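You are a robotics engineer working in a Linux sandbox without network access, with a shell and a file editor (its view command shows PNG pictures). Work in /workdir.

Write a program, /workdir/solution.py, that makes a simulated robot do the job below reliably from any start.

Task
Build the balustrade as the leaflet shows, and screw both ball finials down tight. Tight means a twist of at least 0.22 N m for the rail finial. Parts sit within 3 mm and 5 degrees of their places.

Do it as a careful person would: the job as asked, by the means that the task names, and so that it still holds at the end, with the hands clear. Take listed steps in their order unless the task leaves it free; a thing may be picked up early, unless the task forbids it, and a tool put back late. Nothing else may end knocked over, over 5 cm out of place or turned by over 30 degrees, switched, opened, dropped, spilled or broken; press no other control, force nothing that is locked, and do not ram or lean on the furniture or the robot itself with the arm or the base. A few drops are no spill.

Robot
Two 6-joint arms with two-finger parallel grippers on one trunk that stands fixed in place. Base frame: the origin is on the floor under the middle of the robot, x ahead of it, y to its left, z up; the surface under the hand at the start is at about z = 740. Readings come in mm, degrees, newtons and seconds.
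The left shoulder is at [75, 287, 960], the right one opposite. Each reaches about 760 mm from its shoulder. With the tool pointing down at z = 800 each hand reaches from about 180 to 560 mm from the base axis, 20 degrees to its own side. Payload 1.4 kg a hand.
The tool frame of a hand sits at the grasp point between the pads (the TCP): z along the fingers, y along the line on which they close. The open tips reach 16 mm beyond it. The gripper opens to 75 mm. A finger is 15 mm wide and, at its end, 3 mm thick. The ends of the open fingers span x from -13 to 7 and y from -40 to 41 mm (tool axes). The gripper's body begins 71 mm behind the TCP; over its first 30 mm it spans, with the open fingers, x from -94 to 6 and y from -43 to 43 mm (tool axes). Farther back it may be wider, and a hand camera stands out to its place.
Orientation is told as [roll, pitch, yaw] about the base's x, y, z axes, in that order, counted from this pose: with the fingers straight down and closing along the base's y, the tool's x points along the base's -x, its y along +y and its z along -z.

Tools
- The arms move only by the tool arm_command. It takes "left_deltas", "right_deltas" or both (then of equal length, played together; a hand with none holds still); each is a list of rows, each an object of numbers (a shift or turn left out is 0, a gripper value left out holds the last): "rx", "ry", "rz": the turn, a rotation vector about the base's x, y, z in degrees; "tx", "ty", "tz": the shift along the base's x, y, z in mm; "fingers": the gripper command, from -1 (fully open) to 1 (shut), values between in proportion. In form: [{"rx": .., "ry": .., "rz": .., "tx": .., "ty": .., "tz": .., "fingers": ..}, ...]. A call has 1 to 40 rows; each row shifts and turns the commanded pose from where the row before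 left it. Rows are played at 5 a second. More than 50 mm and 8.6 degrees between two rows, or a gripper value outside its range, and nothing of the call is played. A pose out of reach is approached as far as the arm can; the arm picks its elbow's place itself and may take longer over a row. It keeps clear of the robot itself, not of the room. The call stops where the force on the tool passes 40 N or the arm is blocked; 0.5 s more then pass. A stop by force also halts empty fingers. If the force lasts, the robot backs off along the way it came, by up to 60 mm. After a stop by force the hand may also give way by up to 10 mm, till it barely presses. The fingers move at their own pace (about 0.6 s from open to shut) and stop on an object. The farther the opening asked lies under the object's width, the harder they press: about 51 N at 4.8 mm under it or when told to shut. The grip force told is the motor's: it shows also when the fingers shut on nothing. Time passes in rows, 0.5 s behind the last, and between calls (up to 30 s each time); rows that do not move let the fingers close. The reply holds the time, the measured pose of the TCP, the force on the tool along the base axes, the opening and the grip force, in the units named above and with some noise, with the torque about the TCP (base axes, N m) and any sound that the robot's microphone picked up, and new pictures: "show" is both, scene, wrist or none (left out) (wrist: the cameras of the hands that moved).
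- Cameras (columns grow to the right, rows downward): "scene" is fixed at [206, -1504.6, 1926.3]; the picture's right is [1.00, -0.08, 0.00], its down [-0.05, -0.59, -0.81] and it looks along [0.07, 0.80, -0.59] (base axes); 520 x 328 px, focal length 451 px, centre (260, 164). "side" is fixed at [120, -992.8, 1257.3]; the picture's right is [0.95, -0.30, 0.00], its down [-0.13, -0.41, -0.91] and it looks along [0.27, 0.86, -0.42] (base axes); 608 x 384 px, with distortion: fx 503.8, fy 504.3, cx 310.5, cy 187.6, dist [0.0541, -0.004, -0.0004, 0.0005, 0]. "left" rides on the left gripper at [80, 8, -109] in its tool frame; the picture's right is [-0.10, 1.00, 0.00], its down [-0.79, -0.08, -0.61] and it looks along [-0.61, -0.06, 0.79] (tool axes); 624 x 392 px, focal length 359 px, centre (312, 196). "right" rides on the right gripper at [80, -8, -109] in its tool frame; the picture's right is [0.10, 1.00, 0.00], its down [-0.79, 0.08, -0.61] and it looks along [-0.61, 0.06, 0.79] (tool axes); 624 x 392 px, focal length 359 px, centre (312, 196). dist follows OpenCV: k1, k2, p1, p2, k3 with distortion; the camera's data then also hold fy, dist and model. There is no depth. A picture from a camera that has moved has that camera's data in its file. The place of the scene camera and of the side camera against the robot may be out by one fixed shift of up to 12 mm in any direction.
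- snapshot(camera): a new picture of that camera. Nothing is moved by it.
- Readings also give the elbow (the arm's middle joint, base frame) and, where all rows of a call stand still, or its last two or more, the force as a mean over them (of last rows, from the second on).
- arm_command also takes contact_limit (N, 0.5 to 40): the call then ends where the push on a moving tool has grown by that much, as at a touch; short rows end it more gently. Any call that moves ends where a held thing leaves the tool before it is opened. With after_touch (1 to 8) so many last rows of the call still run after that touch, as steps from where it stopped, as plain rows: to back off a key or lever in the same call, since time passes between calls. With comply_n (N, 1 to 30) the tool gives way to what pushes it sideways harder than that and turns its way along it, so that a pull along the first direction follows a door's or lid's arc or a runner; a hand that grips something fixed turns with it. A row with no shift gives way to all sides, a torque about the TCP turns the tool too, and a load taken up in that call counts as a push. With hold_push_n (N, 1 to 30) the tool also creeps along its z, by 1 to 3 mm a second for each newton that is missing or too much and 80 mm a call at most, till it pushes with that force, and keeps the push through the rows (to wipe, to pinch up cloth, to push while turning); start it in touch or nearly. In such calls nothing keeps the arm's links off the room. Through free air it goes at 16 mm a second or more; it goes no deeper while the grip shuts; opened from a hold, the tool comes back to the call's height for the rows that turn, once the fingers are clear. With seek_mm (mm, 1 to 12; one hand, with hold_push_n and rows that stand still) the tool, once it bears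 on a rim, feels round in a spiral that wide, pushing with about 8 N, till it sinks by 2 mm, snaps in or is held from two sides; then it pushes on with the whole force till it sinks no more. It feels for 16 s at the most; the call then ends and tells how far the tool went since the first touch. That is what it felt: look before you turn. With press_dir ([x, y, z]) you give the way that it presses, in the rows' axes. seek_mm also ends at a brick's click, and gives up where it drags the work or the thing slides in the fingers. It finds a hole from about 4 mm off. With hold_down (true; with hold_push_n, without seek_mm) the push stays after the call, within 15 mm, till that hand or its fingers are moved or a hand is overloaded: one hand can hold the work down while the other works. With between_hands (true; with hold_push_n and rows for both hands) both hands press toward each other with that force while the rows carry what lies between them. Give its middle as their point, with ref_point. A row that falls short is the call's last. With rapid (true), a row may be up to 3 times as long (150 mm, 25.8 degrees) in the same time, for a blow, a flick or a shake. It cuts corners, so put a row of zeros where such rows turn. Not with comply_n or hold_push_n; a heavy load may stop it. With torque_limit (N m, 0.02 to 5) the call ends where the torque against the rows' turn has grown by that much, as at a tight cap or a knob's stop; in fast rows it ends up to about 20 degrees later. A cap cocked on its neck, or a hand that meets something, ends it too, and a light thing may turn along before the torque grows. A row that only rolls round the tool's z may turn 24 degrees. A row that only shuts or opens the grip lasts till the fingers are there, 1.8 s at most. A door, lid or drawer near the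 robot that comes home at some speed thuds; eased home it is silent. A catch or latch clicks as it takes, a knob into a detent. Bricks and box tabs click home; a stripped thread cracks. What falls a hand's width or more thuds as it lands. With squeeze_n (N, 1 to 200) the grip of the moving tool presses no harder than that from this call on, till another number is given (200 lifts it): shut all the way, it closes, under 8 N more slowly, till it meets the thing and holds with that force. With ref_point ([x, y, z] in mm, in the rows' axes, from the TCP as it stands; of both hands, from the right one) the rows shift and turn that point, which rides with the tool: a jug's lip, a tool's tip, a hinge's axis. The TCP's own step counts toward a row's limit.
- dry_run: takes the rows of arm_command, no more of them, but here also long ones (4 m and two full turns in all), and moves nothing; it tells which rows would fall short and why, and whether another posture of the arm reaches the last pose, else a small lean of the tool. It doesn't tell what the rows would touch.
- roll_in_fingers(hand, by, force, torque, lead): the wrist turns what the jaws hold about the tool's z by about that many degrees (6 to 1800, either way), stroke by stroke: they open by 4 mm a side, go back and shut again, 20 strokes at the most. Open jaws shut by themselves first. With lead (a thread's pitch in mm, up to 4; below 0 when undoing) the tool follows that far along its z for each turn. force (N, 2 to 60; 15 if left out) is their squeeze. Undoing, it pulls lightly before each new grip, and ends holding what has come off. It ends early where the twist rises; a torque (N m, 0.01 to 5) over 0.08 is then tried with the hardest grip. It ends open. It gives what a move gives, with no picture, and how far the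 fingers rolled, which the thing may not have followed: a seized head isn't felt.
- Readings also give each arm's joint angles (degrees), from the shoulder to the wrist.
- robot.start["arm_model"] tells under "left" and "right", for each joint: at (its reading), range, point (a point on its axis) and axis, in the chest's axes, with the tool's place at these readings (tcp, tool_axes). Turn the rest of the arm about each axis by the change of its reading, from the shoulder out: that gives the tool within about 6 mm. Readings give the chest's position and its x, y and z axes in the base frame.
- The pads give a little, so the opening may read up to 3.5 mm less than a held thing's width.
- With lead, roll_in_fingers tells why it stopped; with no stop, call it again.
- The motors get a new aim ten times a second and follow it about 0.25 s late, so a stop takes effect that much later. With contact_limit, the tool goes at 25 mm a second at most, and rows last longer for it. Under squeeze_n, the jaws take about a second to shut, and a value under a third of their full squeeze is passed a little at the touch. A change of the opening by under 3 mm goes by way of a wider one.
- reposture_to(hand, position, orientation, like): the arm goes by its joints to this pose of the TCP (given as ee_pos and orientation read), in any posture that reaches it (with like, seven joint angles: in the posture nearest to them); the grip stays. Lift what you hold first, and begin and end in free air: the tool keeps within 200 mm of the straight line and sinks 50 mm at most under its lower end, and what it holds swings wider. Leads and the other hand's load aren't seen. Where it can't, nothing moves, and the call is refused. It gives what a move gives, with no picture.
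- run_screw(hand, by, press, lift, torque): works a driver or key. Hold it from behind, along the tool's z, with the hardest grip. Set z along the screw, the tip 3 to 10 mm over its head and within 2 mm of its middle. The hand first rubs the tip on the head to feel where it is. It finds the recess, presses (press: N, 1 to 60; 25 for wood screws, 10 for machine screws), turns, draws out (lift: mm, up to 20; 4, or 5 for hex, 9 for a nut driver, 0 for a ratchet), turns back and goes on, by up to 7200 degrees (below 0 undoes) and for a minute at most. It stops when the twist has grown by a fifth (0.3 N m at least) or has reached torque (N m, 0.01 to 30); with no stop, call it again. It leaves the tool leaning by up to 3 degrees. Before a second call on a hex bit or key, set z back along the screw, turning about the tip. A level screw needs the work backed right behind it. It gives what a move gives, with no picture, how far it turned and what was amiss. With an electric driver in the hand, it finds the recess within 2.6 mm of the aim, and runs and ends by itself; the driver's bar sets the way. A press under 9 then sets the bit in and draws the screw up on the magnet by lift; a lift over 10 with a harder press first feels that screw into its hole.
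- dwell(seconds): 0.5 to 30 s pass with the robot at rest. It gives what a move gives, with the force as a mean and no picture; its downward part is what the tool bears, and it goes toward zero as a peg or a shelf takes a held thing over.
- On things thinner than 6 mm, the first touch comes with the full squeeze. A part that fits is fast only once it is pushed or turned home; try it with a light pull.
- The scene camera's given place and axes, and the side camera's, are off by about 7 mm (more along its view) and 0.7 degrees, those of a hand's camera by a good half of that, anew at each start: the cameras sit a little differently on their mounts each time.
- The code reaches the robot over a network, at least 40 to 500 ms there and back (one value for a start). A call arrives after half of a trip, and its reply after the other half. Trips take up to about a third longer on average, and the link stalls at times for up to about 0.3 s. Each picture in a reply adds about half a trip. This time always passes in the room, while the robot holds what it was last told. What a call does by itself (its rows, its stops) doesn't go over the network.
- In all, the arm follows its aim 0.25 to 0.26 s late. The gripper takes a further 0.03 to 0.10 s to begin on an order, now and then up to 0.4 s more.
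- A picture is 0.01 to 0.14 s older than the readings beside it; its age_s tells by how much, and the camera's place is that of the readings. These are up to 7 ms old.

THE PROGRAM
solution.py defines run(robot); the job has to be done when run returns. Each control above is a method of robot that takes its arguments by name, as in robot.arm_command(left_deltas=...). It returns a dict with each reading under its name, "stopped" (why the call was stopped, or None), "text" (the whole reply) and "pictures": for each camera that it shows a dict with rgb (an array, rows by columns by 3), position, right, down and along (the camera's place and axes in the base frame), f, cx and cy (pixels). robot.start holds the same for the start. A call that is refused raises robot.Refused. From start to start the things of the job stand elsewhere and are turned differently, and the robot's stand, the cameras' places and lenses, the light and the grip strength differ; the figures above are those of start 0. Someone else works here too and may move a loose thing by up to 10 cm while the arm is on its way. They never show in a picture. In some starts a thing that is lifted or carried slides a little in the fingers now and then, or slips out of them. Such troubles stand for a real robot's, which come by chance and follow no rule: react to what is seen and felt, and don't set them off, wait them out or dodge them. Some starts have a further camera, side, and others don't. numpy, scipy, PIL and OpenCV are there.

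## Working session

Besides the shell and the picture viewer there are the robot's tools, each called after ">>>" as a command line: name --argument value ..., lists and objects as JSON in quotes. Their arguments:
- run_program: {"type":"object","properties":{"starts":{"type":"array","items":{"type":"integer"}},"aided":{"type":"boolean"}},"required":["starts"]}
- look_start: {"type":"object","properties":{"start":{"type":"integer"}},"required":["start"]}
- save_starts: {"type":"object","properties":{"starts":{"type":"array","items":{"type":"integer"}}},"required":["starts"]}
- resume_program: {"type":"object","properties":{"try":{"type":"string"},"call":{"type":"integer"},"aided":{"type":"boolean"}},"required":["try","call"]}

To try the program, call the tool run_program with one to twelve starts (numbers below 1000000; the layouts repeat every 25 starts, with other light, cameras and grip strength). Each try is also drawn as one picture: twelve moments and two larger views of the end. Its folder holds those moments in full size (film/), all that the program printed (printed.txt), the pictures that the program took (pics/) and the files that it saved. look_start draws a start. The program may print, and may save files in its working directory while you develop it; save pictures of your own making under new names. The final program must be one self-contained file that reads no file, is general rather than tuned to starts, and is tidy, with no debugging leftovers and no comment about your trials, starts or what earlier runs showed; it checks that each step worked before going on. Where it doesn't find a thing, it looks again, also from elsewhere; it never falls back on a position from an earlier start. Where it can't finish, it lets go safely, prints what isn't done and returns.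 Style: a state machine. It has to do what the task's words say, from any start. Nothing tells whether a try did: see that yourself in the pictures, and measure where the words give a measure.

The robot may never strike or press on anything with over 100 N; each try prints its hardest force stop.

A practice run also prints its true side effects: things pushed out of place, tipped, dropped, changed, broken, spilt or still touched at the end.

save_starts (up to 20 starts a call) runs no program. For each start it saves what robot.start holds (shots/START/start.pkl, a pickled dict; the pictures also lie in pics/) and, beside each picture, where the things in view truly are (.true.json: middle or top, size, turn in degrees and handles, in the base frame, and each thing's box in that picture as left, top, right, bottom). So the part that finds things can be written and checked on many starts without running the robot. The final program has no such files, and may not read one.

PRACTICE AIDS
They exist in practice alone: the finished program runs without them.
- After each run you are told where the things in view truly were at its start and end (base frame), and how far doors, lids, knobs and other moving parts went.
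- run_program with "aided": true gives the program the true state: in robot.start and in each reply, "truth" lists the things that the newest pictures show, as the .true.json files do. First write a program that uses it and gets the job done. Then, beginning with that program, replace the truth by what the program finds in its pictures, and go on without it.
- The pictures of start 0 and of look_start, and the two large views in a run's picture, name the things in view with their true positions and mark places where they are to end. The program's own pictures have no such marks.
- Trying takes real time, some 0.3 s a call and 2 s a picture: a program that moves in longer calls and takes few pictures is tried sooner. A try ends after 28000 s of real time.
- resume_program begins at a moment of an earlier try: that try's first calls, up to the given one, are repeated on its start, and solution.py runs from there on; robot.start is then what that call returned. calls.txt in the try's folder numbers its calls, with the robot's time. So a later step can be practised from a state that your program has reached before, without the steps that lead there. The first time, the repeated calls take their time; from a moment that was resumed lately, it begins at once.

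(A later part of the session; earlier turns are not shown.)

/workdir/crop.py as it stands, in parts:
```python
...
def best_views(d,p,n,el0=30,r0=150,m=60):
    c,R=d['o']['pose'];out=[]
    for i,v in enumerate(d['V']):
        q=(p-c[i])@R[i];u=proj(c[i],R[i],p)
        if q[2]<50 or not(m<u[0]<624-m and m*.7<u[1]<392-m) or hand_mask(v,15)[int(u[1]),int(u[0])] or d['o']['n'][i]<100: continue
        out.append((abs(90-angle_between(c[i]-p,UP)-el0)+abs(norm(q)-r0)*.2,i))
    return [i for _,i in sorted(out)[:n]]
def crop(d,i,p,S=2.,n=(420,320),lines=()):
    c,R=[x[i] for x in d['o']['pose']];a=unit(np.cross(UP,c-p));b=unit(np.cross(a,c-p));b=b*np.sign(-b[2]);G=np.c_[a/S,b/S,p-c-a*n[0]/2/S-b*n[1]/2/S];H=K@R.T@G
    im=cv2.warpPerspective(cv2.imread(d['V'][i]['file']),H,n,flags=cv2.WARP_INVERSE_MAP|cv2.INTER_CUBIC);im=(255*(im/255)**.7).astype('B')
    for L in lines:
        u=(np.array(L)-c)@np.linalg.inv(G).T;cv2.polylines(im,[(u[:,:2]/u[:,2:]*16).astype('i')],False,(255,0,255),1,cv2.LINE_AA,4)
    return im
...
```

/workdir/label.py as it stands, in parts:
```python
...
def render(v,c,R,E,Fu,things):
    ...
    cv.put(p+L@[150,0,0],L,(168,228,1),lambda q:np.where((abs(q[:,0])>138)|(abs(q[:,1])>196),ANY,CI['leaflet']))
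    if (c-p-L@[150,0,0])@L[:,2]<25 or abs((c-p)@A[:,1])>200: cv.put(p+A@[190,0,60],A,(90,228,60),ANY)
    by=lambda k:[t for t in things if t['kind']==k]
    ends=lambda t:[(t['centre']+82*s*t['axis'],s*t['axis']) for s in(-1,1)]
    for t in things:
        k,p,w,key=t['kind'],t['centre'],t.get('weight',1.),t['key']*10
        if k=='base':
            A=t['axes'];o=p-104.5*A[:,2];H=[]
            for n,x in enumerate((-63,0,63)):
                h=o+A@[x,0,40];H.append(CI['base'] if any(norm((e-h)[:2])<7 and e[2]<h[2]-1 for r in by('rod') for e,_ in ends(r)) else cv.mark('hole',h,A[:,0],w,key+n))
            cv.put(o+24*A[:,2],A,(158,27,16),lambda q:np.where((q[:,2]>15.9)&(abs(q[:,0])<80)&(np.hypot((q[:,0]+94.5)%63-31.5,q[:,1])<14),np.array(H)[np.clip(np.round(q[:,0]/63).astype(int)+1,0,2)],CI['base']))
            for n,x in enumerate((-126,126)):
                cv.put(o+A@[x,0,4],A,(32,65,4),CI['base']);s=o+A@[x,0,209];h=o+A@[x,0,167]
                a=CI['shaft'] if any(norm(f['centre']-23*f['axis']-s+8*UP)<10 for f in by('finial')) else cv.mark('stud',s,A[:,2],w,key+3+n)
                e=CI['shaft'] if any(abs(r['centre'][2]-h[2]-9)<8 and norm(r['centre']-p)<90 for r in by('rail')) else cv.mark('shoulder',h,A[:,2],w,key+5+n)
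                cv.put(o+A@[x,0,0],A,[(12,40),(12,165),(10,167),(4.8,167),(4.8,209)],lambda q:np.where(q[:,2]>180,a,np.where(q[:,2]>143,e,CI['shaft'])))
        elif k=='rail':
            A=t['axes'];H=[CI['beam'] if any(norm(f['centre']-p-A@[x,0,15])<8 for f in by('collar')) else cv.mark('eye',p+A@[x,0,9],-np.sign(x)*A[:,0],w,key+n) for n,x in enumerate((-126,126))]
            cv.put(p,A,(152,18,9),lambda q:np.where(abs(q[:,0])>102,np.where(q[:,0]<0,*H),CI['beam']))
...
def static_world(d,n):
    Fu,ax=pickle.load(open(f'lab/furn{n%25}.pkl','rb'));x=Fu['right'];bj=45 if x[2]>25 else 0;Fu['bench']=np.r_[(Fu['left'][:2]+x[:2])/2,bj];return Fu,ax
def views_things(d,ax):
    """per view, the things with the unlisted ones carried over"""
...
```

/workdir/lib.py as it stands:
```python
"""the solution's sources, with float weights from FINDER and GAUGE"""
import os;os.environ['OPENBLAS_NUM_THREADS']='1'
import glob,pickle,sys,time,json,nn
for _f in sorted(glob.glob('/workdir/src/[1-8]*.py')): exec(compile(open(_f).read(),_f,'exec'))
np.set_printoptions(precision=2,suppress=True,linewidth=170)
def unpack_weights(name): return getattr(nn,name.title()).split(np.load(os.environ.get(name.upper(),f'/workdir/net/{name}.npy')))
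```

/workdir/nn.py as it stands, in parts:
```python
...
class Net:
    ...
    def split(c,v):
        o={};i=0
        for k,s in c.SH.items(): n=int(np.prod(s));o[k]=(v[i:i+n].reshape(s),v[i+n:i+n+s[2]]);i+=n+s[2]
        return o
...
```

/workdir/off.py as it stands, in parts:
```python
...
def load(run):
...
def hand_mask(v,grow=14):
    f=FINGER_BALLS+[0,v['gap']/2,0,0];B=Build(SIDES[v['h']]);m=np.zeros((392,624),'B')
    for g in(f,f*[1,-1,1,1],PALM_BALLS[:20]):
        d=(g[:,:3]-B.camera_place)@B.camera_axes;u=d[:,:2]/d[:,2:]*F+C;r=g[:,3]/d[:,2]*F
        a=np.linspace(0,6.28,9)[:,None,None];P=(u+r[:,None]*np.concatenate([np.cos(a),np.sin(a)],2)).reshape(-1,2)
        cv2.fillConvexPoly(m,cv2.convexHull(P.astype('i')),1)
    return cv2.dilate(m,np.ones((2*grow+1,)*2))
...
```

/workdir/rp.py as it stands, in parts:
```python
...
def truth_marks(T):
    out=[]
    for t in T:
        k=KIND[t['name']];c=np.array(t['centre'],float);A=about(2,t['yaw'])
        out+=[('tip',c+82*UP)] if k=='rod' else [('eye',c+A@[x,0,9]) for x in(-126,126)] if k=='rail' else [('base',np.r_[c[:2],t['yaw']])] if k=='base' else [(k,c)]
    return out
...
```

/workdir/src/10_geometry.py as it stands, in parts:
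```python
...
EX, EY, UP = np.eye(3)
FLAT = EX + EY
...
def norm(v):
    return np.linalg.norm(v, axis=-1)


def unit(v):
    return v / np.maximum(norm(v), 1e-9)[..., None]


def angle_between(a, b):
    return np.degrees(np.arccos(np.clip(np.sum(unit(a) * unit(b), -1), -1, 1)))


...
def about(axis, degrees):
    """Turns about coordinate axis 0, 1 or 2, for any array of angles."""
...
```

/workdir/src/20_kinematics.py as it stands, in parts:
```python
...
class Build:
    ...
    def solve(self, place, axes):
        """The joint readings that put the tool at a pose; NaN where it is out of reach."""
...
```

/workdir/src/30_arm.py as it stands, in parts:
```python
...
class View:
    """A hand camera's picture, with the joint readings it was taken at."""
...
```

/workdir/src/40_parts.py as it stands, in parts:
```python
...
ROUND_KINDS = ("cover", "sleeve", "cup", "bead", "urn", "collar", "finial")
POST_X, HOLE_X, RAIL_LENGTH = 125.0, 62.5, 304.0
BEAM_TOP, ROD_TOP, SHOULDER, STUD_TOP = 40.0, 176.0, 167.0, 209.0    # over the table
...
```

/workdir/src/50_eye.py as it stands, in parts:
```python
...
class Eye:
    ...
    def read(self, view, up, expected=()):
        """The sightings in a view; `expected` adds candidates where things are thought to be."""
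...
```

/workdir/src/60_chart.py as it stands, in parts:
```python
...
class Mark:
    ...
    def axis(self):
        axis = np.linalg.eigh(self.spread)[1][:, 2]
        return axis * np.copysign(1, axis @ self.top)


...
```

```bash
cd /workdir; cat off.py furn.py refit.py; cat /tmp/h.py
```

```text
"""offline helpers: load a run, SIFT on rectified views, bundle adjustment"""
import pickle,glob,json,sys,os,time
exec(open('/workdir/src/10_geometry.py').read()+open('/workdir/src/20_kinematics.py').read())
import scipy.sparse as sp
np.set_printoptions(precision=2,suppress=True,linewidth=170)
F=359.4;C=np.array([311.5,195.5]);K=np.array([[F,0,C[0]],[0,F,C[1]],[0,0,1]])
def load(run):
    files={h:sorted(glob.glob(f'{run}/pics/*_{h}.png'),key=lambda f:int(os.path.basename(f).split('_')[0])) for h in SIDES};V=[];cnt={h:0 for h in SIDES}
    for i,(n,k,r) in enumerate(pickle.load(open(run+'/log.pkl','rb'))):
        for h in SIDES:
            if n=='start' or h in r.get('pictures',{}):
                j=read_joints(r,h);f=files[h][cnt[h]];cnt[h]+=1
                way=np.clip((k['cmd'][h]-j)/.5,-1,1) if 'cmd' in k else np.zeros(6)
                o='left' if h=='right' else 'right'
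                V.append(dict(h=h,file=f,j=j,way=way,gap=r[h+'_finger_gap'],truth=r.get('truth'),call=i,oj=read_joints(r,o),ogap=r[o+'_finger_gap'],note=k.get('note'),focal=json.load(open(f[:-3]+'json'))['f']))
    return V
def poses(V,E):
    c=np.zeros((len(V),3));R=np.zeros((len(V),3,3))
    for a,h in enumerate(SIDES):
        I=[i for i,v in enumerate(V) if v['h']==h]
        c[I],R[I]=Build(SIDES[h],E[a]).camera(np.array([V[i]['j'] for i in I]),np.array([V[i]['way'] for i in I]))
    return c,R
def proj(c,R,X):
    d=(X-c)@R
    return d[...,:2]/d[...,2:]*F+C
def hand_mask(v,grow=14):
    f=FINGER_BALLS+[0,v['gap']/2,0,0];B=Build(SIDES[v['h']]);m=np.zeros((392,624),'B')
    for g in(f,f*[1,-1,1,1],PALM_BALLS[:20]):
        d=(g[:,:3]-B.camera_place)@B.camera_axes;u=d[:,:2]/d[:,2:]*F+C;r=g[:,3]/d[:,2]*F
        a=np.linspace(0,6.28,9)[:,None,None];P=(u+r[:,None]*np.concatenate([np.cos(a),np.sin(a)],2)).reshape(-1,2)
        cv2.fillConvexPoly(m,cv2.convexHull(P.astype('i')),1)
    return cv2.dilate(m,np.ones((2*grow+1,)*2))
SIFT=cv2.SIFT_create(0,contrastThreshold=0.012,edgeThreshold=12)
def features(v,c,R):
    g=np.log(cv2.imread(v['file']).astype('f').mean(2)+8);g=np.clip(128+420*(g-cv2.GaussianBlur(g,(0,0),14)),0,255).astype('B');ok=1-hand_mask(v)
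    yy,xx=np.mgrid[4:392:8,4:624:8];d=np.stack([(xx-C[0])/F,(yy-C[1])/F,np.ones(xx.shape)],-1)@R.T
    t=(747-c[2])/np.minimum(d[...,2],-1e-3);P=c+d*t[...,None];good=(t*norm(d)<750)&(-d[...,2]/norm(d)>.3)&(ok[yy,xx]>0)&(P[...,0]>-100)&(P[...,0]<950)
    if good.sum()<30: return np.zeros((0,2)),np.zeros((0,128),'f'),np.zeros(0)
    S=float(np.clip(np.percentile(t[good],30)/F,.5,1.2));lo=P[good].min(0)[:2]-8;hi=P[good].max(0)[:2]+8;size=tuple(np.minimum((hi-lo)/S,1400).astype(int))
    H=K@R.T@(np.array([[S,0,lo[0]],[0,S,lo[1]],[0,0,747.]])-np.outer(c,[0,0,1]))
    w=cv2.warpPerspective(g,H,size,flags=cv2.WARP_INVERSE_MAP|cv2.INTER_CUBIC,borderMode=cv2.BORDER_REPLICATE)
    ok=ok*cv2.resize(good.astype('B'),(624,392),interpolation=cv2.INTER_NEAREST)
    m=cv2.erode(cv2.warpPerspective(ok*255,H,size,flags=cv2.WARP_INVERSE_MAP|cv2.INTER_NEAREST),np.ones((7,7)))
    yy,xx=np.mgrid[:size[1],:size[0]];m[(H[2,0]*xx+H[2,1]*yy+H[2,2])<30]=0
    k=[x for x in SIFT.detect(w,m) if 2.2<x.size and x.size*S<14];k=sorted(k,key=lambda x:-x.response)[:2500]
    for x in k: x.angle=0
    k=list({(x.pt,x.size):x for x in k}.values())
    if not k: return np.zeros((0,2)),np.zeros((0,128),'f'),np.zeros(0)
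    k,d=SIFT.compute(w,k);q=np.array([x.pt for x in k])-.25;u=np.c_[q,np.ones(len(q))]@H.T
    return u[:,:2]/u[:,2:],np.sqrt(d/d.sum(1,keepdims=True)).astype('f'),np.array([x.size*S for x in k])
def ground(c,R,u,z):
    d=apply(R,np.c_[(u-C)/F,np.ones(len(u))]);t=(z-c[...,2])/d[:,2];return c+d*t[:,None],d,t
def pair_matches(V,I,c,R):
    M=[];Q={i:ground(c[i],R[i],V[i]['u'],747)[0][:,:2] for i in I}
    for i in I:
        for j in I:
            if j>=i or min(len(Q[i]),len(Q[j]))<20: continue
            D=2-2*V[i]['d']@V[j]['d'].T;a=Q[i].astype('f');b=Q[j].astype('f')
            D[(a*a).sum(1)[:,None]+(b*b).sum(1)-2*a@b.T>110**2]=9
            k=D.argmin(1);r=np.arange(len(k));d1=D[r,k];mut=D.argmin(0)[k]==r;D[r,k]=9;ok=np.flatnonzero(mut&(d1<.6*D.min(1))&(d1<8))
            if len(ok)<14: continue
            H,inl=cv2.findHomography(Q[i][ok],Q[j][k[ok]],cv2.RANSAC,1.5)
            if H is None or inl.sum()<12: continue
            ok=ok[inl.ravel()>0];M.append(np.c_[np.full(len(ok),i),np.full(len(ok),j),V[i]['u'][ok],V[j]['u'][k[ok]]])
    return np.vstack(M)
def guided_matches(V,c,R,rad,thr=.91,rng=np.random.default_rng(0)):
    vi=np.concatenate([np.full(len(v['u']),i) for i,v in enumerate(V)]);U=np.vstack([v['u'] for v in V]);D=np.vstack([v['d'] for v in V]);sz=np.log(np.concatenate([v['s'] for v in V]))
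    A=ground(c[vi],R[vi],U,740)[0][:,:2].astype('f');B=ground(c[vi],R[vi],U,755)[0][:,:2].astype('f');M=[]
    for P in(A,B):
        cell=np.floor(P/40).astype(int);key=cell[:,0]*1000+cell[:,1];tree=cKDTree(P)
        for k in np.unique(key):
            a=np.flatnonzero(key==k);b=np.array(tree.query_ball_point((cell[a[0]]+.5)*40,20+rad,p=np.inf))
            if len(b)<2: continue
            pa,pb=P[a]-P[a[0]],P[b]-P[a[0]]
            s=D[a]@D[b].T;i,j=np.nonzero((s>thr)&((pa*pa).sum(1)[:,None]+(pb*pb).sum(1)-2*pa@pb.T<rad**2));i,j=a[i],b[j]
            ok=(vi[i]>vi[j])&(abs(sz[i]-sz[j])<.35);M.append(i[ok]*10**6+j[ok])
    M=np.unique(np.concatenate(M));i,j=M//10**6,M%10**6
    n=np.bincount(np.r_[vi[i],vi[j]],minlength=len(V));keep=rng.random(len(i))<1500/np.minimum(n[vi[i]],n[vi[j]]);i,j=i[keep],j[keep]
    return np.c_[vi[i],vi[j],U[i],U[j]]
def skew(v):
    S=np.zeros(v.shape+(3,));S[...,0,1]=-v[...,2];S[...,0,2]=v[...,1];S[...,1,2]=-v[...,0];return S-np.swapaxes(S,-1,-2)
def adjust(V,M,E,slack,sig,anchors=None,free=(1.,.2),weight=.15,planes=(740.,755.),zsig=.3,fixed=None):
    """E (2,24) build errors; slack (N,6) mm / degrees; anchors rows: view,u,v,X,Y,Z,sigma px"""
    N=len(V);i,j=M[:,0].astype(int),M[:,1].astype(int);hand=np.array([v['h']=='right' for v in V])*1
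    def full(E):
        c,R=poses(V,E);return c+slack[:,:3],turn(slack[:,3:])@R
    for sg in sig:
        c,R=full(E);G=np.zeros((N,6,48))
        for p in range(24):
            e=E.copy();e[:,p]+=1e-3;c2,R2=full(e);G[np.arange(N),:,hand*24+p]=np.c_[c2-c,turn_vector(R2@inverse(R))]/1e-3
        res=[ground(c[i],R[i],M[:,2:4],z)[0]-ground(c[j],R[j],M[:,4:6],z)[0] for z in planes];z=np.array(planes)[np.argmin([norm(r) for r in res],0) if fixed is None else fixed]
        var=0
        for k,u in((i,M[:,2:4]),(j,M[:,4:6])): X,d,t=ground(c[k],R[k],u,z);var=var+(.45*t/F*norm(d)/abs(d[:,2]))**2
        r=np.choose((z==planes[-1])[:,None]*(len(planes)-1),[x[:,:2] for x in res])
        dz=(ground(c[i],R[i],M[:,2:4],z+1)[0]-ground(c[j],R[j],M[:,4:6],z+1)[0])[:,:2]-r;n=unit(dz)
        zs=z+np.clip(-(r*dz).sum(1)/((dz*dz).sum(1)+var/zsig**2),-40,40);Js=[];P=[]
        W=np.eye(2)-(1-np.sqrt(var/(var+(zsig*norm(dz))**2)))[:,None,None]*n[:,:,None]*n[:,None,:]
        for k,u in((i,M[:,2:4]),(j,M[:,4:6])):
            X,d,t=ground(c[k],R[k],u,zs);Pj=np.eye(3)[:2]-(d[:,:2]/d[:,2:])[:,:,None]*UP
            Js.append(W@np.concatenate([Pj,-Pj@skew(X-c[k])*np.pi/180],2));P.append(X[:,:2])
        r=apply(W,r);s=np.sqrt(var);w=np.sqrt(weight)/s/(1+(norm(r)/np.hypot(2*s,sg))**2)
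        rows=np.broadcast_to(np.arange(2*len(r)).reshape(-1,2,1),(len(r),2,12));cols=np.broadcast_to(np.c_[i[:,None]*6+np.arange(6),j[:,None]*6+np.arange(6)][:,None],rows.shape)
        A=sp.csr_matrix(((np.concatenate([Js[0],-Js[1]],2)*w[:,None,None]).ravel(),(rows.ravel(),cols.ravel())),(2*len(r),6*N))
        H=(A.T@A).toarray();g=A.T@(r*w[:,None]).ravel();ar=None
        if anchors is not None and len(anchors):
            k=anchors[:,0].astype(int);X=anchors[:,3:6];d=apply(inverse(R[k]),X-c[k]);ar=d[:,:2]/d[:,2:]*F+C-anchors[:,1:3]
            Jd=np.zeros((len(k),2,3));Jd[:,0,0]=Jd[:,1,1]=F/d[:,2];Jd[:,:,2]=-F*d[:,:2]/d[:,2:]**2;JX=Jd@inverse(R[k]);J=np.concatenate([-JX,JX@skew(X-c[k])*np.pi/180],2)
            wa=1/anchors[:,6]/np.sqrt(1+(norm(ar)/np.hypot(1.5*anchors[:,6],2*sg))**2)
            for kk,Jk,rk,wk in zip(k,J,ar,wa): H[6*kk:6*kk+6,6*kk:6*kk+6]+=wk*wk*Jk.T@Jk;g[6*kk:6*kk+6]+=wk*wk*Jk.T@rk
        T=np.hstack([np.eye(6*N),G.reshape(6*N,48)]);pr=1/np.r_[np.tile(np.repeat(free,3),N),Build.SPREAD,Build.SPREAD]**2
        H=T.T@H@T+np.diag(pr);dx=-np.linalg.solve(H,T.T@g+pr*np.r_[slack.ravel(),(E-Build.USUAL).ravel()])
        slack=slack+dx[:6*N].reshape(N,6);E=E+dx[6*N:].reshape(2,24)
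    inl=norm(r)<3*s
    return E,slack,dict(n=np.bincount(np.r_[i[inl],j[inl]],minlength=N),med=np.median((norm(r)/s)[inl]),inl=inl,z=z,P=P[0],ar=ar,pose=full(E))
def two_planes(M,o,rng=np.random.default_rng(0)):
    c,R=o['pose'];i,j=M[:,0].astype(int),M[:,1].astype(int)
    a,b=[ground(c[i],R[i],M[:,2:4],z)[0]-ground(c[j],R[j],M[:,4:6],z)[0] for z in(740,755)]
    z=740-15*(a*(b-a)).sum(1)/((b-a)**2).sum(1);ok=np.flatnonzero((norm(b-a)>6)&o['inl']);k=rng.choice(ok,5000);best=0;P=o['P']-[400,0]
    for sx in np.arange(-.06,.06,.002):
        for sy in np.arange(-.04,.04,.002):
            h=np.convolve(np.histogram(z[k]-P[k]@[sx,sy],np.arange(710,790))[0],[1,2,1],'same');sc=np.sqrt(h[:-15]*h[15:])
            if sc.max()>best: best=sc.max();fit=sx,sy,710.5+sc.argmax()
    e=z-P@fit[:2]-fit[2];ok=ok[np.minimum(abs(e[ok]),abs(e[ok]-15))<2.5]
    return M[ok],(e[ok]>7.5)*1
if __name__=='__main__':
  for run in sys.argv[1:]:
    t0=time.time();V=load(run);E=np.array([Build.USUAL]*2);slack=np.zeros((len(V),6));c,R=poses(V,E)
    I=[i for h in SIDES for i in [i for i,v in enumerate(V) if v['h']==h][:10]]
    for i in I: V[i]['u'],V[i]['d'],V[i]['s']=features(V[i],c[i],R[i])
    M=pair_matches(V,I,c,R)
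    E,slack,o=adjust(V,M,E,slack,[40,30,20,10,10,5],planes=(747.,),weight=.01,zsig=10)
    E,slack,o=adjust(V,M,E,slack,[4,3,2,1,.5],planes=(747.,),zsig=60)
    c,R=o['pose']
    for i,v in enumerate(V): v['u'],v['d'],v['s']=features(v,c[i],R[i])
    M=guided_matches(V,c,R,12,.92);E,slack,o=adjust(V,M,E,slack,[5,4,3,2,1.5,1,.5,.3],planes=(747.,),zsig=150)
    if 'FREE' not in os.environ:
        M2,fx=two_planes(M,o);E,slack,o=adjust(V,M2,E,slack,[30,10,3,1],zsig=1,fixed=fx);E,slack,o=adjust(V,M,E,slack,[2,1,1,.5],zsig=1)
        M=guided_matches(V,*o['pose'],2.5,.88);E,slack,o=adjust(V,M,E,slack,[1,.5,.3,.2,.2])
    for v in V: del v['u'],v['d'],v['s']
    pickle.dump(dict(V=V,M=M.astype('f'),E=E,slack=slack,o=o),open('/workdir/lab/'+os.path.basename(run)+'.ba','wb'))
    print(run,len(V),len(M),'inl %.2f med %.2f board %.2f'%(o['inl'].mean(),o['med'],(o['z']>750).mean()),'weak',(o['n']<40).sum(),'slack',slack[o['n']>100].std(0),'t %.0f'%(time.time()-t0),flush=True)
from crop import *
from scipy.optimize import minimize
S=1.5;O=np.array([-60.,-800])
def fit(m,x0,half,sides,span,f):
    t=np.linspace(-1,1,40)[:,None];P=[];N=[]
    for nx,ny,lo,hi in sides:
        n=np.array([nx,ny]);u=np.array([abs(ny),abs(nx)]);P.append((n+u*(lo+(t+1)/2*(hi-lo)))*half);N.append(n+0*t)
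    P=np.vstack(P);N=np.vstack(N)
    def score(X,dl):
        A=about(2,X[:,2])[:,:2,:2];v=[]
        for s in(-dl,dl):
            q=(np.einsum('nij,kj->nki',A,P+s*N)+X[:,None,:2]-O)/S;v.append(cv2.remap(f,q[...,0].astype('f'),q[...,1].astype('f'),cv2.INTER_LINEAR))
        return np.nan_to_num(np.clip(v[0]-v[1],-.3,.5)).mean(1)
    x=np.array(x0,float)
    for k,(r,dl) in enumerate(((1,5),(.15,3),(.04,2))):
        g=np.linspace(-1,1,23 if k==0 else 11);X=x+np.stack(np.meshgrid(g,g,g),-1).reshape(-1,3)*span*r;x=X[score(X,dl).argmax()]
    return x
def tilt_axis(d,t):
    k=KIND[t['name']];p=np.array(t['centre']);c,R=d['o']['pose'];I=best_views(d,p,8,60,200,30);az=np.arange(0,360,10);sc=np.zeros(len(az))
    for i in I:
        im=cv2.GaussianBlur(cv2.cvtColor(cv2.imread(d['V'][i]['file']),cv2.COLOR_BGR2LAB).astype('f')*[.4,1,1],(0,0),1).astype('f');gx,gy=cv2.Sobel(im,-1,1,0),cv2.Sobel(im,-1,0,1)
        for n,a in enumerate(az):
            u=proj(c[i],R[i],rings(k,p,about(2,a)@about(1,t['tilt'])@UP,40));h=cv2.convexHull(u.astype('f'))[:,0];e=np.roll(h,-1,0)-h;w=np.linspace(0,1,5,endpoint=False)[:,None,None]
            q=(h+w*e).astype('f');nn=unit(e)[:,::-1]*[1,-1];G=norm(cv2.remap(gx,q[...,0],q[...,1],1)*nn[:,:1]+cv2.remap(gy,q[...,0],q[...,1],1)*nn[:,1:]);sc[n]+=(np.minimum(G,25).mean(0)*norm(e)).sum()/norm(e).sum()
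    return az[sc.argmax()],I
if __name__=='__main__':
  for fn in sys.argv[1:]:
    d=pickle.load(open(fn,'rb'));n=int(fn.split('start')[1][:-3]);W=world(d['V']);m=mosaic(d,755.,S,O,(720,1100))
    f=np.log(m.astype('f').mean(2)+5);f[m.max(2)==0]=np.nan;w=np.log(m.astype('f').min(2)+5);w[m.max(2)==0]=np.nan
    rods=[t for t in d['V'][0]['truth'] if 'plain' in t['name']];rc=np.mean([t['centre'] for t in rods],0)[:2];ry=rods[0]['yaw']+90;A=about(2,ry)[:2,:2];b=45 if ry>30 else 0;B=about(2,b)[:2,:2]
    four=[(1,0,-1,1),(-1,0,-1,1),(0,1,-1,1),(0,-1,-1,1)];Fu=dict(holder=np.r_[rc,ry])
    Fu['left']=fit(m,[*(rc+A@[-110,0]),ry],(149,114),four,[12,12,2],f)
    Fu['right']=x=fit(m,[*(rc+B@[-105,-625]),b],(149,114),four,[55,75,11],f)
    rail=[t for t in W if 'top rail' in t['name']][0]
    Fu['rest']=fit(m,[*rail['centre'][:2],(rail['yaw']+90-b+90)%180-90+b],(25,120),four[:2],[5,3,2],f) if rail['centre'][2]>770 else fit(m,[*(rc+B@[-200,-305]),b],(25,120),four,[25,30,6],f)
    Fu['leaflet']=fit(m,[*(rc+B@[85+20,-680]),b+2],(20,210),[(-1,0,-1,0),(-1,0,0,1),(0,1,-1,0),(0,-1,-1,0)],[70,80,11],w)
    im=(255*(m/255)**.7).astype('B')
    for k,half in dict(holder=(18,85),left=(149,114),right=(149,114),rest=(25,120),leaflet=(20,210)).items():
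        x=Fu[k];q=(np.array([[1,1],[1,-1],[-1,-1],[-1,1]])*half)@about(2,x[2])[:2,:2].T+x[:2];cv2.polylines(im,[((q-O)/S).astype('i')],True,(255,0,255),2)
    cv2.imwrite(f'v/m{n}.png',im[:,60:680].transpose(1,0,2));ax={}
    for t in W:
        if 3<t['tilt']<177 and KIND[t['name']] in PROF:
            a,I=tilt_axis(d,t);ax[tuple(t['centre'])]=a;p=np.array(t['centre'],float);k=KIND[t['name']];v=about(2,a)@about(1,t['tilt'])@UP;r=rings(k,p,v).reshape(-1,24,3)
            im=crop(d,I[0],p,2.4,(210,210),[r[0],r[-1],[p,p+40*v]]);cv2.putText(im,f"{n} {k} t{t['tilt']:.0f} y{t['yaw']:.0f} a{a}",(2,12),0,.42,(255,255,0));cv2.imwrite(f'v/t{n}_{k}{len(ax)}.png',im)
    pickle.dump((Fu,ax),open(f'lab/furn{n}.pkl','wb'))
from scene import *
for f in sys.argv[1:]:
    d=pickle.load(open(f,'rb'));n=int(f.split('start')[1][:-3]);c,R=d['o']['pose'];A=[]
    for i in(0,1):
        for t in json.load(open(f"shots/{n}/pics/000_{d['V'][i]['h']}.true.json"))['things']:
            k=KIND[t['name']];p=np.array(t['centre'])
            if 'box' in t and k in PROF and t['tilt']<2:
                u=proj(c[i],R[i],rings(k,p));b=np.array(t['box'])-.5;r=np.r_[u.min(0),u.max(0)]-b
                if abs(r).max()<4 and abs(r[:2]-r[2:]).max()<2.5 and b.min()>0: A.append([i,*(proj(c[i],R[i],p)-(r[:2]+r[2:])/2),*p,.7])
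    d['E'],d['slack'],d['o']=adjust(d['V'],d['M'].astype(float),d['E'],d['slack'],[1,.5,.3],np.array(A),free=(.6,.15));d['A']=np.array(A)
    pickle.dump(d,open(f,'wb'));print(n,len(A),d['o']['ar'].std(0),d['E'][:,12:15].ravel())
import sys;sys.path.insert(0,'/workdir')
from lib import *
eye=Eye();out={}
for f in sorted(glob.glob('lab/010_start*.ix'))[:8]:
    D=nn.Data([f]);d=pickle.load(open(f[:-2]+'an','rb'));c,R=d['o']['pose'];L={};b=d['V'][0]['truth'][0];B=about(2,b['yaw']);rl=[t for t in d['V'][0]['truth'] if t['name']=='top rail'][0]
    for n,e in enumerate(D.I):
        T=e['T'];K=[k for k in range(len(T)) if T[k,0]>16 and e['area'][k]>25 and norm(T[k,1:4])<380]
        if not K: continue
        v=View(None,D.read(e)[0],359.4,None,None);rays=unit(T[K,1:4].astype(float));sz=nn.SPAN[T[K,0].astype(int)]/norm(T[K,1:4])
        for m in(1,-1,1): rays,_,odds,blur,*_=eye.measure(v,rays,sz,e['up'],m)
        for k,r,bl in zip(K,rays,blur):
            if bl<.06: L.setdefault((int(T[k,0]),int(T[k,8])),[]).append((c[n],R[n]@r,T[k,9:12]))
    for key,l in L.items():
        if len(l)<4: continue
        Pm=[np.eye(3)-np.outer(r,r) for _,r,_ in l];X=np.linalg.solve(sum(Pm),sum(p@x[0] for p,x in zip(Pm,l)))
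        out.setdefault((key[0],key[1]%10),[]).append((X-l[0][2])@(B if key[0]<20 else about(2,rl['yaw'])))
for k in sorted(out): print(nn.CL[k[0]],k[1],len(out[k]),np.median(out[k],0),np.std(out[k],0))
```

```bash
cd /workdir; cat > /tmp/m.py <<'E'
import sys;sys.path.insert(0,'/workdir')
from scene import *
rows=[]
for f in ['lab/010_start2.an','lab/010_start3.an','lab/010_start7.an']:
    d=pickle.load(open(f,'rb'));c,R=d['o']['pose'];b=d['V'][0]['truth'][0];B=about(2,b['yaw']);o=np.array(b['centre'],float)*FLAT+780*UP;S=.25;st=[]
    for i,v in enumerate(d['V']):
        q=(o-c[i])@R[i]
        if d['o']['n'][i]<100 or norm(q)>380 or (c[i]-o)[2]/norm(q)<.75: continue
        H=K@R[i].T@np.c_[B[:,0]*S,B[:,1]*S,o+B@[-170,-35,0]-c[i]];im=cv2.imread(v['file'])
        w=cv2.warpPerspective(np.dstack([im,255-255*hand_mask(v,4)]),H,(1361,281),flags=cv2.WARP_INVERSE_MAP|cv2.INTER_LINEAR);st.append(np.where(w[...,3:]==255,np.maximum(w[...,:3],1),0))
    print(len(st));st=np.sort(np.array(st),0);n=(st>0).sum(0);m=np.take_along_axis(st,(len(st)-1-n//2)[None],0)[0].copy();m=(255*(m/255)**.7).astype('B')
    for x in(-126,-63,0,63,126):
        cv2.drawMarker(m,(int((x+170)/S),140),(0,255,0),0,10);cv2.circle(m,(int((x+170)/S),140),48,(0,255,0),1)
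    rows.append(m)
cv2.imwrite('/workdir/v/a.png',np.vstack(rows))
E
python3 /tmp/m.py; python3 -c "
import json;d=json.load(open('start0/pics/000_scene.true.json'));print(d.keys());print(d['things'][0],d['things'][3])" ; ls start0/pics
```

```text
9
12
8
000_left.json
000_left.png
000_right.json
000_right.png
000_scene.json
000_scene.png
000_side.json
000_side.pngTraceback (most recent call last):
  File "<string>", line 2, in <module>
    import json;d=json.load(open('start0/pics/000_scene.true.json'));print(d.keys());print(d['things'][0],d['things'][3])
                            ~~~~^^^^^^^^^^^^^^^^^^^^^^^^^^^^^^^^^^^
FileNotFoundError: [Errno 2] No such file or directory: 'start0/pics/000_scene.true.json'
```

View /workdir/v/a.png

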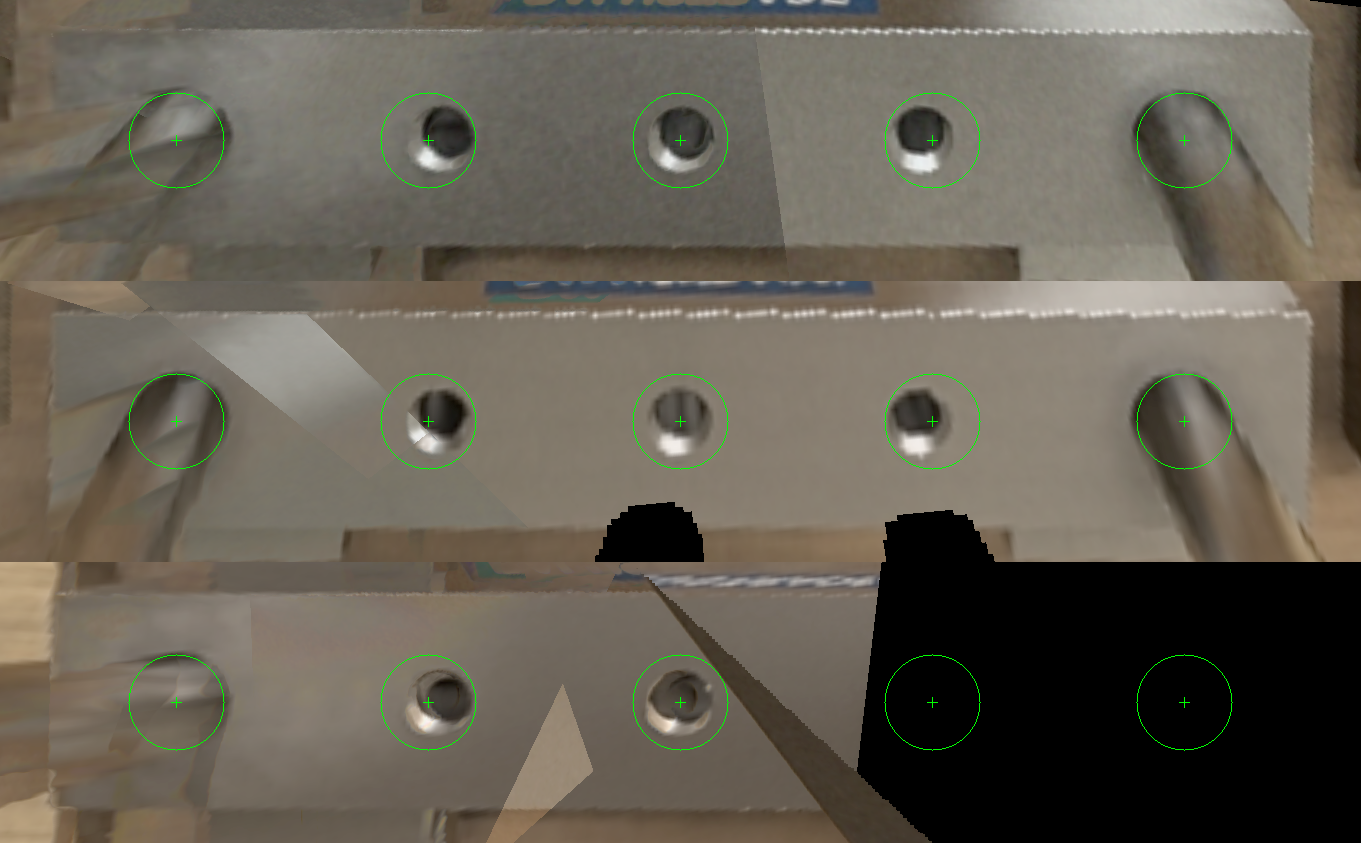

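```bash
cd /workdir; sed -i 's/POST_X, HOLE_X, RAIL_LENGTH = 125.0, 62.5/POST_X, HOLE_X, RAIL_LENGTH = 125.0, 60.0/' src/40_parts.py
sed -i 's/(-63,0,63)/(-60,0,60)/; s/(q\[:,0\]+94.5)%63-31.5/(q[:,0]+90)%60-30/; s/q\[:,0\]\/63/q[:,0]\/60/; s/(-126,126)/(-125,125)/g' label.py; sed -i 's/(-126,126)/(-125,125)/g' rp.py; grep -n "63\|126" label.py; cat prof.py | head -12
cat > fix.py <<'E'
"""fix.py lab/X.an : refines the things' places from the net's sightings, adds the unlisted finial"""
from label import *
import lib
eye=lib.Eye()
def feats(t,x):
    k=t['kind'];p=t['centre']+x[:3]
    if k=='base': A=about(2,x[3])@t['axes'];return [(n,p+A@(o-104.5*UP)) for n,o in lib.BASE_FEATURES]
    if k=='rail': A=about(2,x[3])@t['axes']@about(1,x[4]);return [('eye',p+A@[s,0,9]) for s in(-125,125)]
    if k=='rod': return [('tip',p+82*t['axis'])]
    return [(k,p)]
for fn in sys.argv[1:]:
    d=pickle.load(open(fn,'rb'));n=int(fn.split('start')[1][:-3]);Fu,ax=static_world(d,n);c,R=d['o']['pose'];TH=views_things(d,ax);S=[]
    for i,v in enumerate(d['V']):
        if d['o']['n'][i]>60:
            w=lib.View(None,cv2.imread(v['file'])[...,::-1].copy(),359.4,None,None);S+=[(i,s,R[i]@s.ray) for s in eye.read(w,R[i][2]) if s.quality>.6 and s.distance<520]
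    if sum(t['kind']=='finial' for t in TH[0])<2:
        f=[t['centre'] for t in TH[0] if t['kind']=='finial'][0];C2=[(i,s,r) for i,s,r in S if s.kind=='finial' and norm(np.cross(f-c[i],r))>20];P=np.array([c[i]+r*s.distance for i,s,r in C2]);p=P[np.argmax((norm(P[:,None]-P)<20).sum(1))]
        for tol in(25,6):
            I=[(i,s,r) for i,s,r in C2 if norm(np.cross(p-c[i],r))<tol];M=[(np.eye(3)-np.outer(r,r))/s.blur**2 for i,s,r in I];p=np.linalg.solve(sum(M),sum(m@c[i] for m,(i,_,_) in zip(M,I)))
        a=unit(sum(R[i]@s.axis*s.sense/s.blur**2 for i,s,r in I));print('  second finial',p,a,len(I),end='')
        if a[2]>.95: a=UP;p[2]=min((763,778),key=lambda z:abs(z-p[2]))
        for th in TH: th.append(dict(kind='finial',centre=p.copy(),axis=a,key=16,weight=1. if a[2]==1 else .5))
    groups={};rep=[]
    for i,th in enumerate(TH):
        for t in th: groups.setdefault((t['key'],*t['centre'].round()),{})[i]=t
    for g in groups.values():
        t=next(iter(g.values()));F0=feats(t,np.zeros(5));O=[(i,s,r,j) for i,s,r in S if i in g for j,(k,p) in enumerate(F0) if k==s.kind and norm(np.cross(p-c[i],r))<6]
        if len(O)<3: continue
        odd='weight' in t or (t['kind']=='rail' and t['axes'][2,2]<.9999);sg=np.array([.6,.6,.6 if odd else .3 if t['kind']=='rail' else 1e-3,.4,.5 if odd else 1e-3])
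        def res(x): Fx=feats(t,x);return np.r_[np.concatenate([np.cross(Fx[j][1]-c[i],r)/np.hypot(.3,s.blur*lib.SPANS[s.kind]) for i,s,r,j in O]),x/sg]
        x=least_squares(res,np.zeros(5),loss='soft_l1').x;rep.append(x)
        if t['kind'] in('base','rail'): print(' ',t['kind'],x,end='')
        if 'weight' in t and t['kind']!='rod':
            a=sum(R[i]@s.axis*np.sign(R[i]@s.axis@t['axis'])/s.blur**2 for i,s,r,j in O);print('  [%s %.0f]'%(t['kind'],angle_between(a,t['axis'])),end='')
        for u in g.values():
            u['centre']=u['centre']+x[:3]
            if 'axes' in u: u['axes']=about(2,x[3])@u['axes']@about(1,x[4])
            if 'weight' in u: u['weight']=.6
    print('\n',fn,np.mean(rep,0),np.std(rep,0),flush=True);pickle.dump(dict(things=TH,pose=(c,R),E=d['E']),open(fn[:-2]+'fix','wb'))
E
L=($(ls lab/*.an)); time (python3 fix.py ${L[@]:0:13} > /tmp/f1 2>&1 & python3 fix.py ${L[@]:13} > /tmp/f2 2>&1; wait); cat /tmp/f1 /tmp/f2
```

```text
from off import *
def world(V):
    Kn=[]
    for v in V:
        for t in v['truth']:
            if not any(u['name']==t['name'] and norm(np.array(u['centre'])-t['centre'])<15 for u in Kn): Kn.append(t)
    return Kn
if __name__=='__main__':
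    D=[pickle.load(open(f,'rb')) for f in glob.glob('lab/*.ba')];rows=[]
    for name in sys.argv[1:]:
        cand=[]
        for d in D:
  base [ 0.1  -0.61  0.   -0.17  0.  ]  rail [0.31 0.1  0.42 0.44 0.  ]
 lab/009_start0.an [0.37 0.33 0.02 0.01 0.  ] [0.45 0.87 0.09 0.1  0.  ]
  base [-0.47  0.11  0.    0.37  0.  ]  [cup 1]  rail [-0.12  0.34  0.15  0.06 -0.  ]
 lab/010_start1.an [-0.17  0.09  0.02  0.02 -0.  ] [0.24 0.27 0.05 0.09 0.  ]
  second finial [ 406.39 -475.23  778.1 ] [0.   0.01 1.  ] 15  base [0.28 0.22 0.   0.22 0.  ]  [sleeve 6]  [bead 1]  rail [-0.   -0.16  0.37  0.02 -0.  ]  [finial 0]
 lab/010_start10.an [ 0.02  0.1   0.02  0.01 -0.  ] [0.16 0.18 0.1  0.05 0.  ]
  second finial [ 265.59 -489.28  763.92] [-0.02  0.    1.  ] 8  base [-0.36 -0.31  0.   -0.07  0.  ]  rail [ 0.02  0.4   0.18  0.03 -0.  ]  [finial 1]
 lab/010_start11.an [-0.02  0.01  0.05 -0.   -0.  ] [0.2  0.21 0.14 0.02 0.  ]
  second finial [ 461.03 -383.84  778.4 ] [-0.01 -0.    1.  ] 19  base [-0.04 -0.58  0.    0.25  0.  ]  [cover 1]  rail [ 0.2   0.19  0.18  0.   -0.  ]  [finial 1]
 lab/010_start12.an [-0.02 -0.12 -0.    0.02 -0.  ] [0.25 0.3  0.17 0.06 0.  ]
  second finial [ 374.13 -503.87  763.43] [-0.    0.02  1.  ] 9  base [-0.47 -0.26  0.    0.09  0.  ]  rail [ 0.57  0.    0.23  0.25 -0.  ]  [finial 1]
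 lab/010_start2.an [ 0.04  0.15  0.03  0.02 -0.  ] [0.32 0.28 0.09 0.06 0.  ]
  second finial [ 457.27 -189.1   778.28] [ 0.02 -0.    1.  ] 18  base [-0.18  0.02  0.   -0.06  0.  ]  rail [ 0.32  0.19  0.1  -0.28  0.  ]  [finial 1]
 lab/010_start3.an [-0.05 -0.11  0.02 -0.02  0.  ] [0.19 0.36 0.05 0.07 0.  ]
  base [ 0.14  0.19  0.   -0.14  0.  ]  rail [-0.12 -0.52 -0.02 -0.33  0.  ]
 lab/010_start4.an [-0.11 -0.09 -0.   -0.03  0.  ] [0.24 0.31 0.   0.08 0.  ]
  second finial [ 259.82 -434.55  777.7 ] [-0.01 -0.02  1.  ] 8  base [ 0.22 -0.01  0.   -0.44  0.  ]  [cup 1]  rail [ 0.2   0.77  0.17 -0.41 -0.  ]  [finial 2]
 lab/010_start5.an [-0.12 -0.09 -0.05 -0.05 -0.  ] [0.27 0.5  0.22 0.14 0.  ]
  second finial [ 319.97 -434.17  764.71] [0.02 0.03 1.  ] 14  base [-0.12 -0.12 -0.    0.23  0.  ]  [cover 0]  rail [ 0.22 -0.9   0.08 -0.07  0.  ]  [finial 2]
 lab/010_start6.an [-0.19 -0.36  0.06  0.01  0.  ] [0.35 0.52 0.31 0.06 0.  ]
  second finial [389.09 -15.01 762.88] [-0.03  0.01  1.  ] 27  base [-0.17  0.1   0.    0.02  0.  ]  rail [-0.42 -0.42  0.18  0.4   0.  ]  [finial 2]
 lab/010_start7.an [-0.09 -0.07  0.01  0.02  0.  ] [0.3  0.18 0.04 0.09 0.  ]
  second finial [ 483.2  -381.98  777.84] [ 0.02 -0.02  1.  ] 28  base [0.06 0.12 0.   0.28 0.  ]  [cover 1]  rail [-0.23  0.03  0.02  0.32  0.  ]  [finial 2]
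 lab/010_start8.an [-0.06  0.1  -0.01  0.04  0.  ] [0.23 0.17 0.04 0.1  0.  ]
  second finial [ 456.61 -456.72  778.33] [-0.02  0.03  1.  ] 18  base [0.26 0.43 0.   0.23 0.  ]  [cup 3]  rail [ 0.64 -0.27  0.24  0.44 -0.  ]  [finial 5]  [finial 2]
 lab/010_start9.an [ 0.13  0.08  0.05  0.04 -0.  ] [0.25 0.22 0.11 0.11 0.  ]
  second finial [ 379.88 -242.32  778.24] [ 0.02 -0.02  1.  ] 23  base [ 0.2  -0.35  0.    0.03  0.  ]  [cover 1]  [urn 3]  rail [ 0.19 -0.28  0.24  0.16 -0.  ]  [finial 2]
 lab/011_start13.an [ 0.17 -0.19  0.03  0.01 -0.  ] [0.3  0.31 0.06 0.04 0.  ]
  second finial [607.47 164.2  778.62] [-0.01 -0.02  1.  ] 31  base [-0.31  0.04  0.   -0.09  0.  ]  [cover 2]  [bead 1]  rail [ 0.54  0.24  0.36 -0.29  0.  ]  [finial 1]
 lab/011_start14.an [ 0.07  0.12  0.08 -0.02  0.  ] [0.3  0.36 0.16 0.07 0.  ]
  second finial [ 432.8  -322.51  777.3 ] [0.03 0.03 1.  ] 17  base [0.1  0.16 0.   0.07 0.  ]  rail [ 0.57 -0.09  0.37 -0.2  -0.  ]  [finial 3]
 lab/011_start15.an [ 0.23  0.05 -0.01 -0.01 -0.  ] [0.36 0.26 0.15 0.05 0.  ]
  second finial [ 475.67 -176.25  756.25] [-0.31  0.85  0.42] 17  base [ 0.31  0.31  0.   -0.04  0.  ]  rail [-0.1  -0.2   0.07  0.28 -0.  ]  [finial 1]  [finial 0]
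 lab/011_start16.an [ 0.04  0.1  -0.    0.01 -0.  ] [0.14 0.22 0.03 0.07 0.  ]
  second finial [ 417.7  -590.9   755.33] [-0.02  0.97  0.24] 6  base [-0.8  -0.56  0.    0.05  0.  ]  rail [-0.04 -0.12  0.14  0.14 -0.  ]  [finial 0]
 lab/011_start17.an [-0.18 -0.03  0.01  0.01 -0.  ] [0.29 0.31 0.03 0.03 0.  ]
  second finial [ 379.63 -276.35  778.32] [0.   0.01 1.  ] 24  base [ 0.08  0.07  0.   -0.49  0.  ]  [urn 2]  rail [ 0.2   0.23  0.12  0.35 -0.  ]  [finial 0]
 lab/011_start18.an [-0.04  0.19  0.01 -0.01 -0.  ] [0.22 0.31 0.08 0.15 0.  ]
  base [-0.34  0.42  0.   -0.52  0.  ]  rail [ 0.53 -0.46  0.12  0.37  0.  ]
 lab/011_start19.an [ 0.07 -0.02  0.01 -0.01  0.  ] [0.33 0.29 0.03 0.16 0.  ]
  base [-0.32 -0.39  0.   -0.49  0.  ]  [sleeve 1]  rail [-0.64 -0.19  0.08  0.4  -0.  ]
 lab/011_start20.an [-0.18 -0.07  0.01 -0.01 -0.  ] [0.24 0.3  0.04 0.15 0.  ]
  second finial [360.42 -60.16 759.73] [-0.17  0.55  0.82] 13  base [ 0.28  0.03 -0.   -0.16  0.  ]  [sleeve 1]  rail [-0.06  0.04  0.21  0.1   0.  ]  [finial 1]
 lab/011_start21.an [-0.07 -0.12  0.03 -0.    0.  ] [0.32 0.23 0.12 0.05 0.  ]
  base [ 0.24 -0.04  0.    0.02  0.  ]  [sleeve 0]  [cup 0]  rail [-0.06 -0.12  0.43  0.15 -0.  ]
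 lab/011_start22.an [ 0.02 -0.39  0.06  0.01 -0.  ] [0.27 0.48 0.13 0.04 0.  ]
  second finial [ 203.14 -299.59  778.64] [-0.02 -0.02  1.  ] 13  base [ 0.16  0.03  0.   -0.46  0.  ]  [cover 2]  rail [ 0.42  0.02  0.06 -0.16 -0.  ]  [finial 2]
 lab/011_start23.an [ 0.04  0.05  0.03 -0.04 -0.  ] [0.26 0.31 0.1  0.11 0.  ]
  base [0.15 0.36 0.   0.2  0.  ]  [cover 1]  rail [-0.32  0.42  0.1  -0.01 -0.  ]
 lab/011_start24.an [-0.17  0.19 -0.01  0.01 -0.  ] [0.28 0.24 0.08 0.05 0.  ]
real	1m37.493s
user	2m56.101s
sys	0m8.991s
```

```bash
cd /workdir; cat crop.py | head -20; cat > /tmp/c.py <<'E'
import sys;sys.path.insert(0,'/workdir')
from crop import *
rows=[]
for f,p in(('lab/011_start21.an',[360.4,-60.2,759.7]),('lab/011_start17.an',[417.7,-590.9,755.3]),('lab/011_start16.an',[475.7,-176.3,756.3]),('lab/010_start6.an',[320,-434,764.7])):
    d=pickle.load(open(f,'rb'));p=np.array(p);I=best_views(d,p,6,60,200,30);I=(list(I)*6)[:6];rows.append(np.hstack([crop(d,i,p,2.,(200,200),[]) for i in I]))
cv2.imwrite('v/a.png',np.vstack(rows))
E
python3 /tmp/c.py
```

```text
from scene import *
def best_views(d,p,n,el0=30,r0=150,m=60):
    c,R=d['o']['pose'];out=[]
    for i,v in enumerate(d['V']):
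        q=(p-c[i])@R[i];u=proj(c[i],R[i],p)
        if q[2]<50 or not(m<u[0]<624-m and m*.7<u[1]<392-m) or hand_mask(v,15)[int(u[1]),int(u[0])] or d['o']['n'][i]<100: continue
        out.append((abs(90-angle_between(c[i]-p,UP)-el0)+abs(norm(q)-r0)*.2,i))
    return [i for _,i in sorted(out)[:n]]
def crop(d,i,p,S=2.,n=(420,320),lines=()):
    c,R=[x[i] for x in d['o']['pose']];a=unit(np.cross(UP,c-p));b=unit(np.cross(a,c-p));b=b*np.sign(-b[2]);G=np.c_[a/S,b/S,p-c-a*n[0]/2/S-b*n[1]/2/S];H=K@R.T@G
    im=cv2.warpPerspective(cv2.imread(d['V'][i]['file']),H,n,flags=cv2.WARP_INVERSE_MAP|cv2.INTER_CUBIC);im=(255*(im/255)**.7).astype('B')
    for L in lines:
        u=(np.array(L)-c)@np.linalg.inv(G).T;cv2.polylines(im,[(u[:,:2]/u[:,2:]*16).astype('i')],False,(255,0,255),1,cv2.LINE_AA,4)
    return im
def wire(s):
    k=np.array([[-1,-1,1],[1,-1,1],[1,1,1],[-1,1,1],[-1,-1,1],[-1,-1,-1],[1,-1,-1],[1,-1,1],[1,-1,-1],[1,1,-1],[1,1,1],[1,1,-1],[-1,1,-1],[-1,1,1],[-1,1,-1],[-1,-1,-1]])
    return s.centre+(k*s.half)@s.axes.T
def circ(p,r): a=np.linspace(0,6.283,25);return p+r*np.c_[np.cos(a),np.sin(a),0*a]
if __name__=='__main__':
    rows=[]
```

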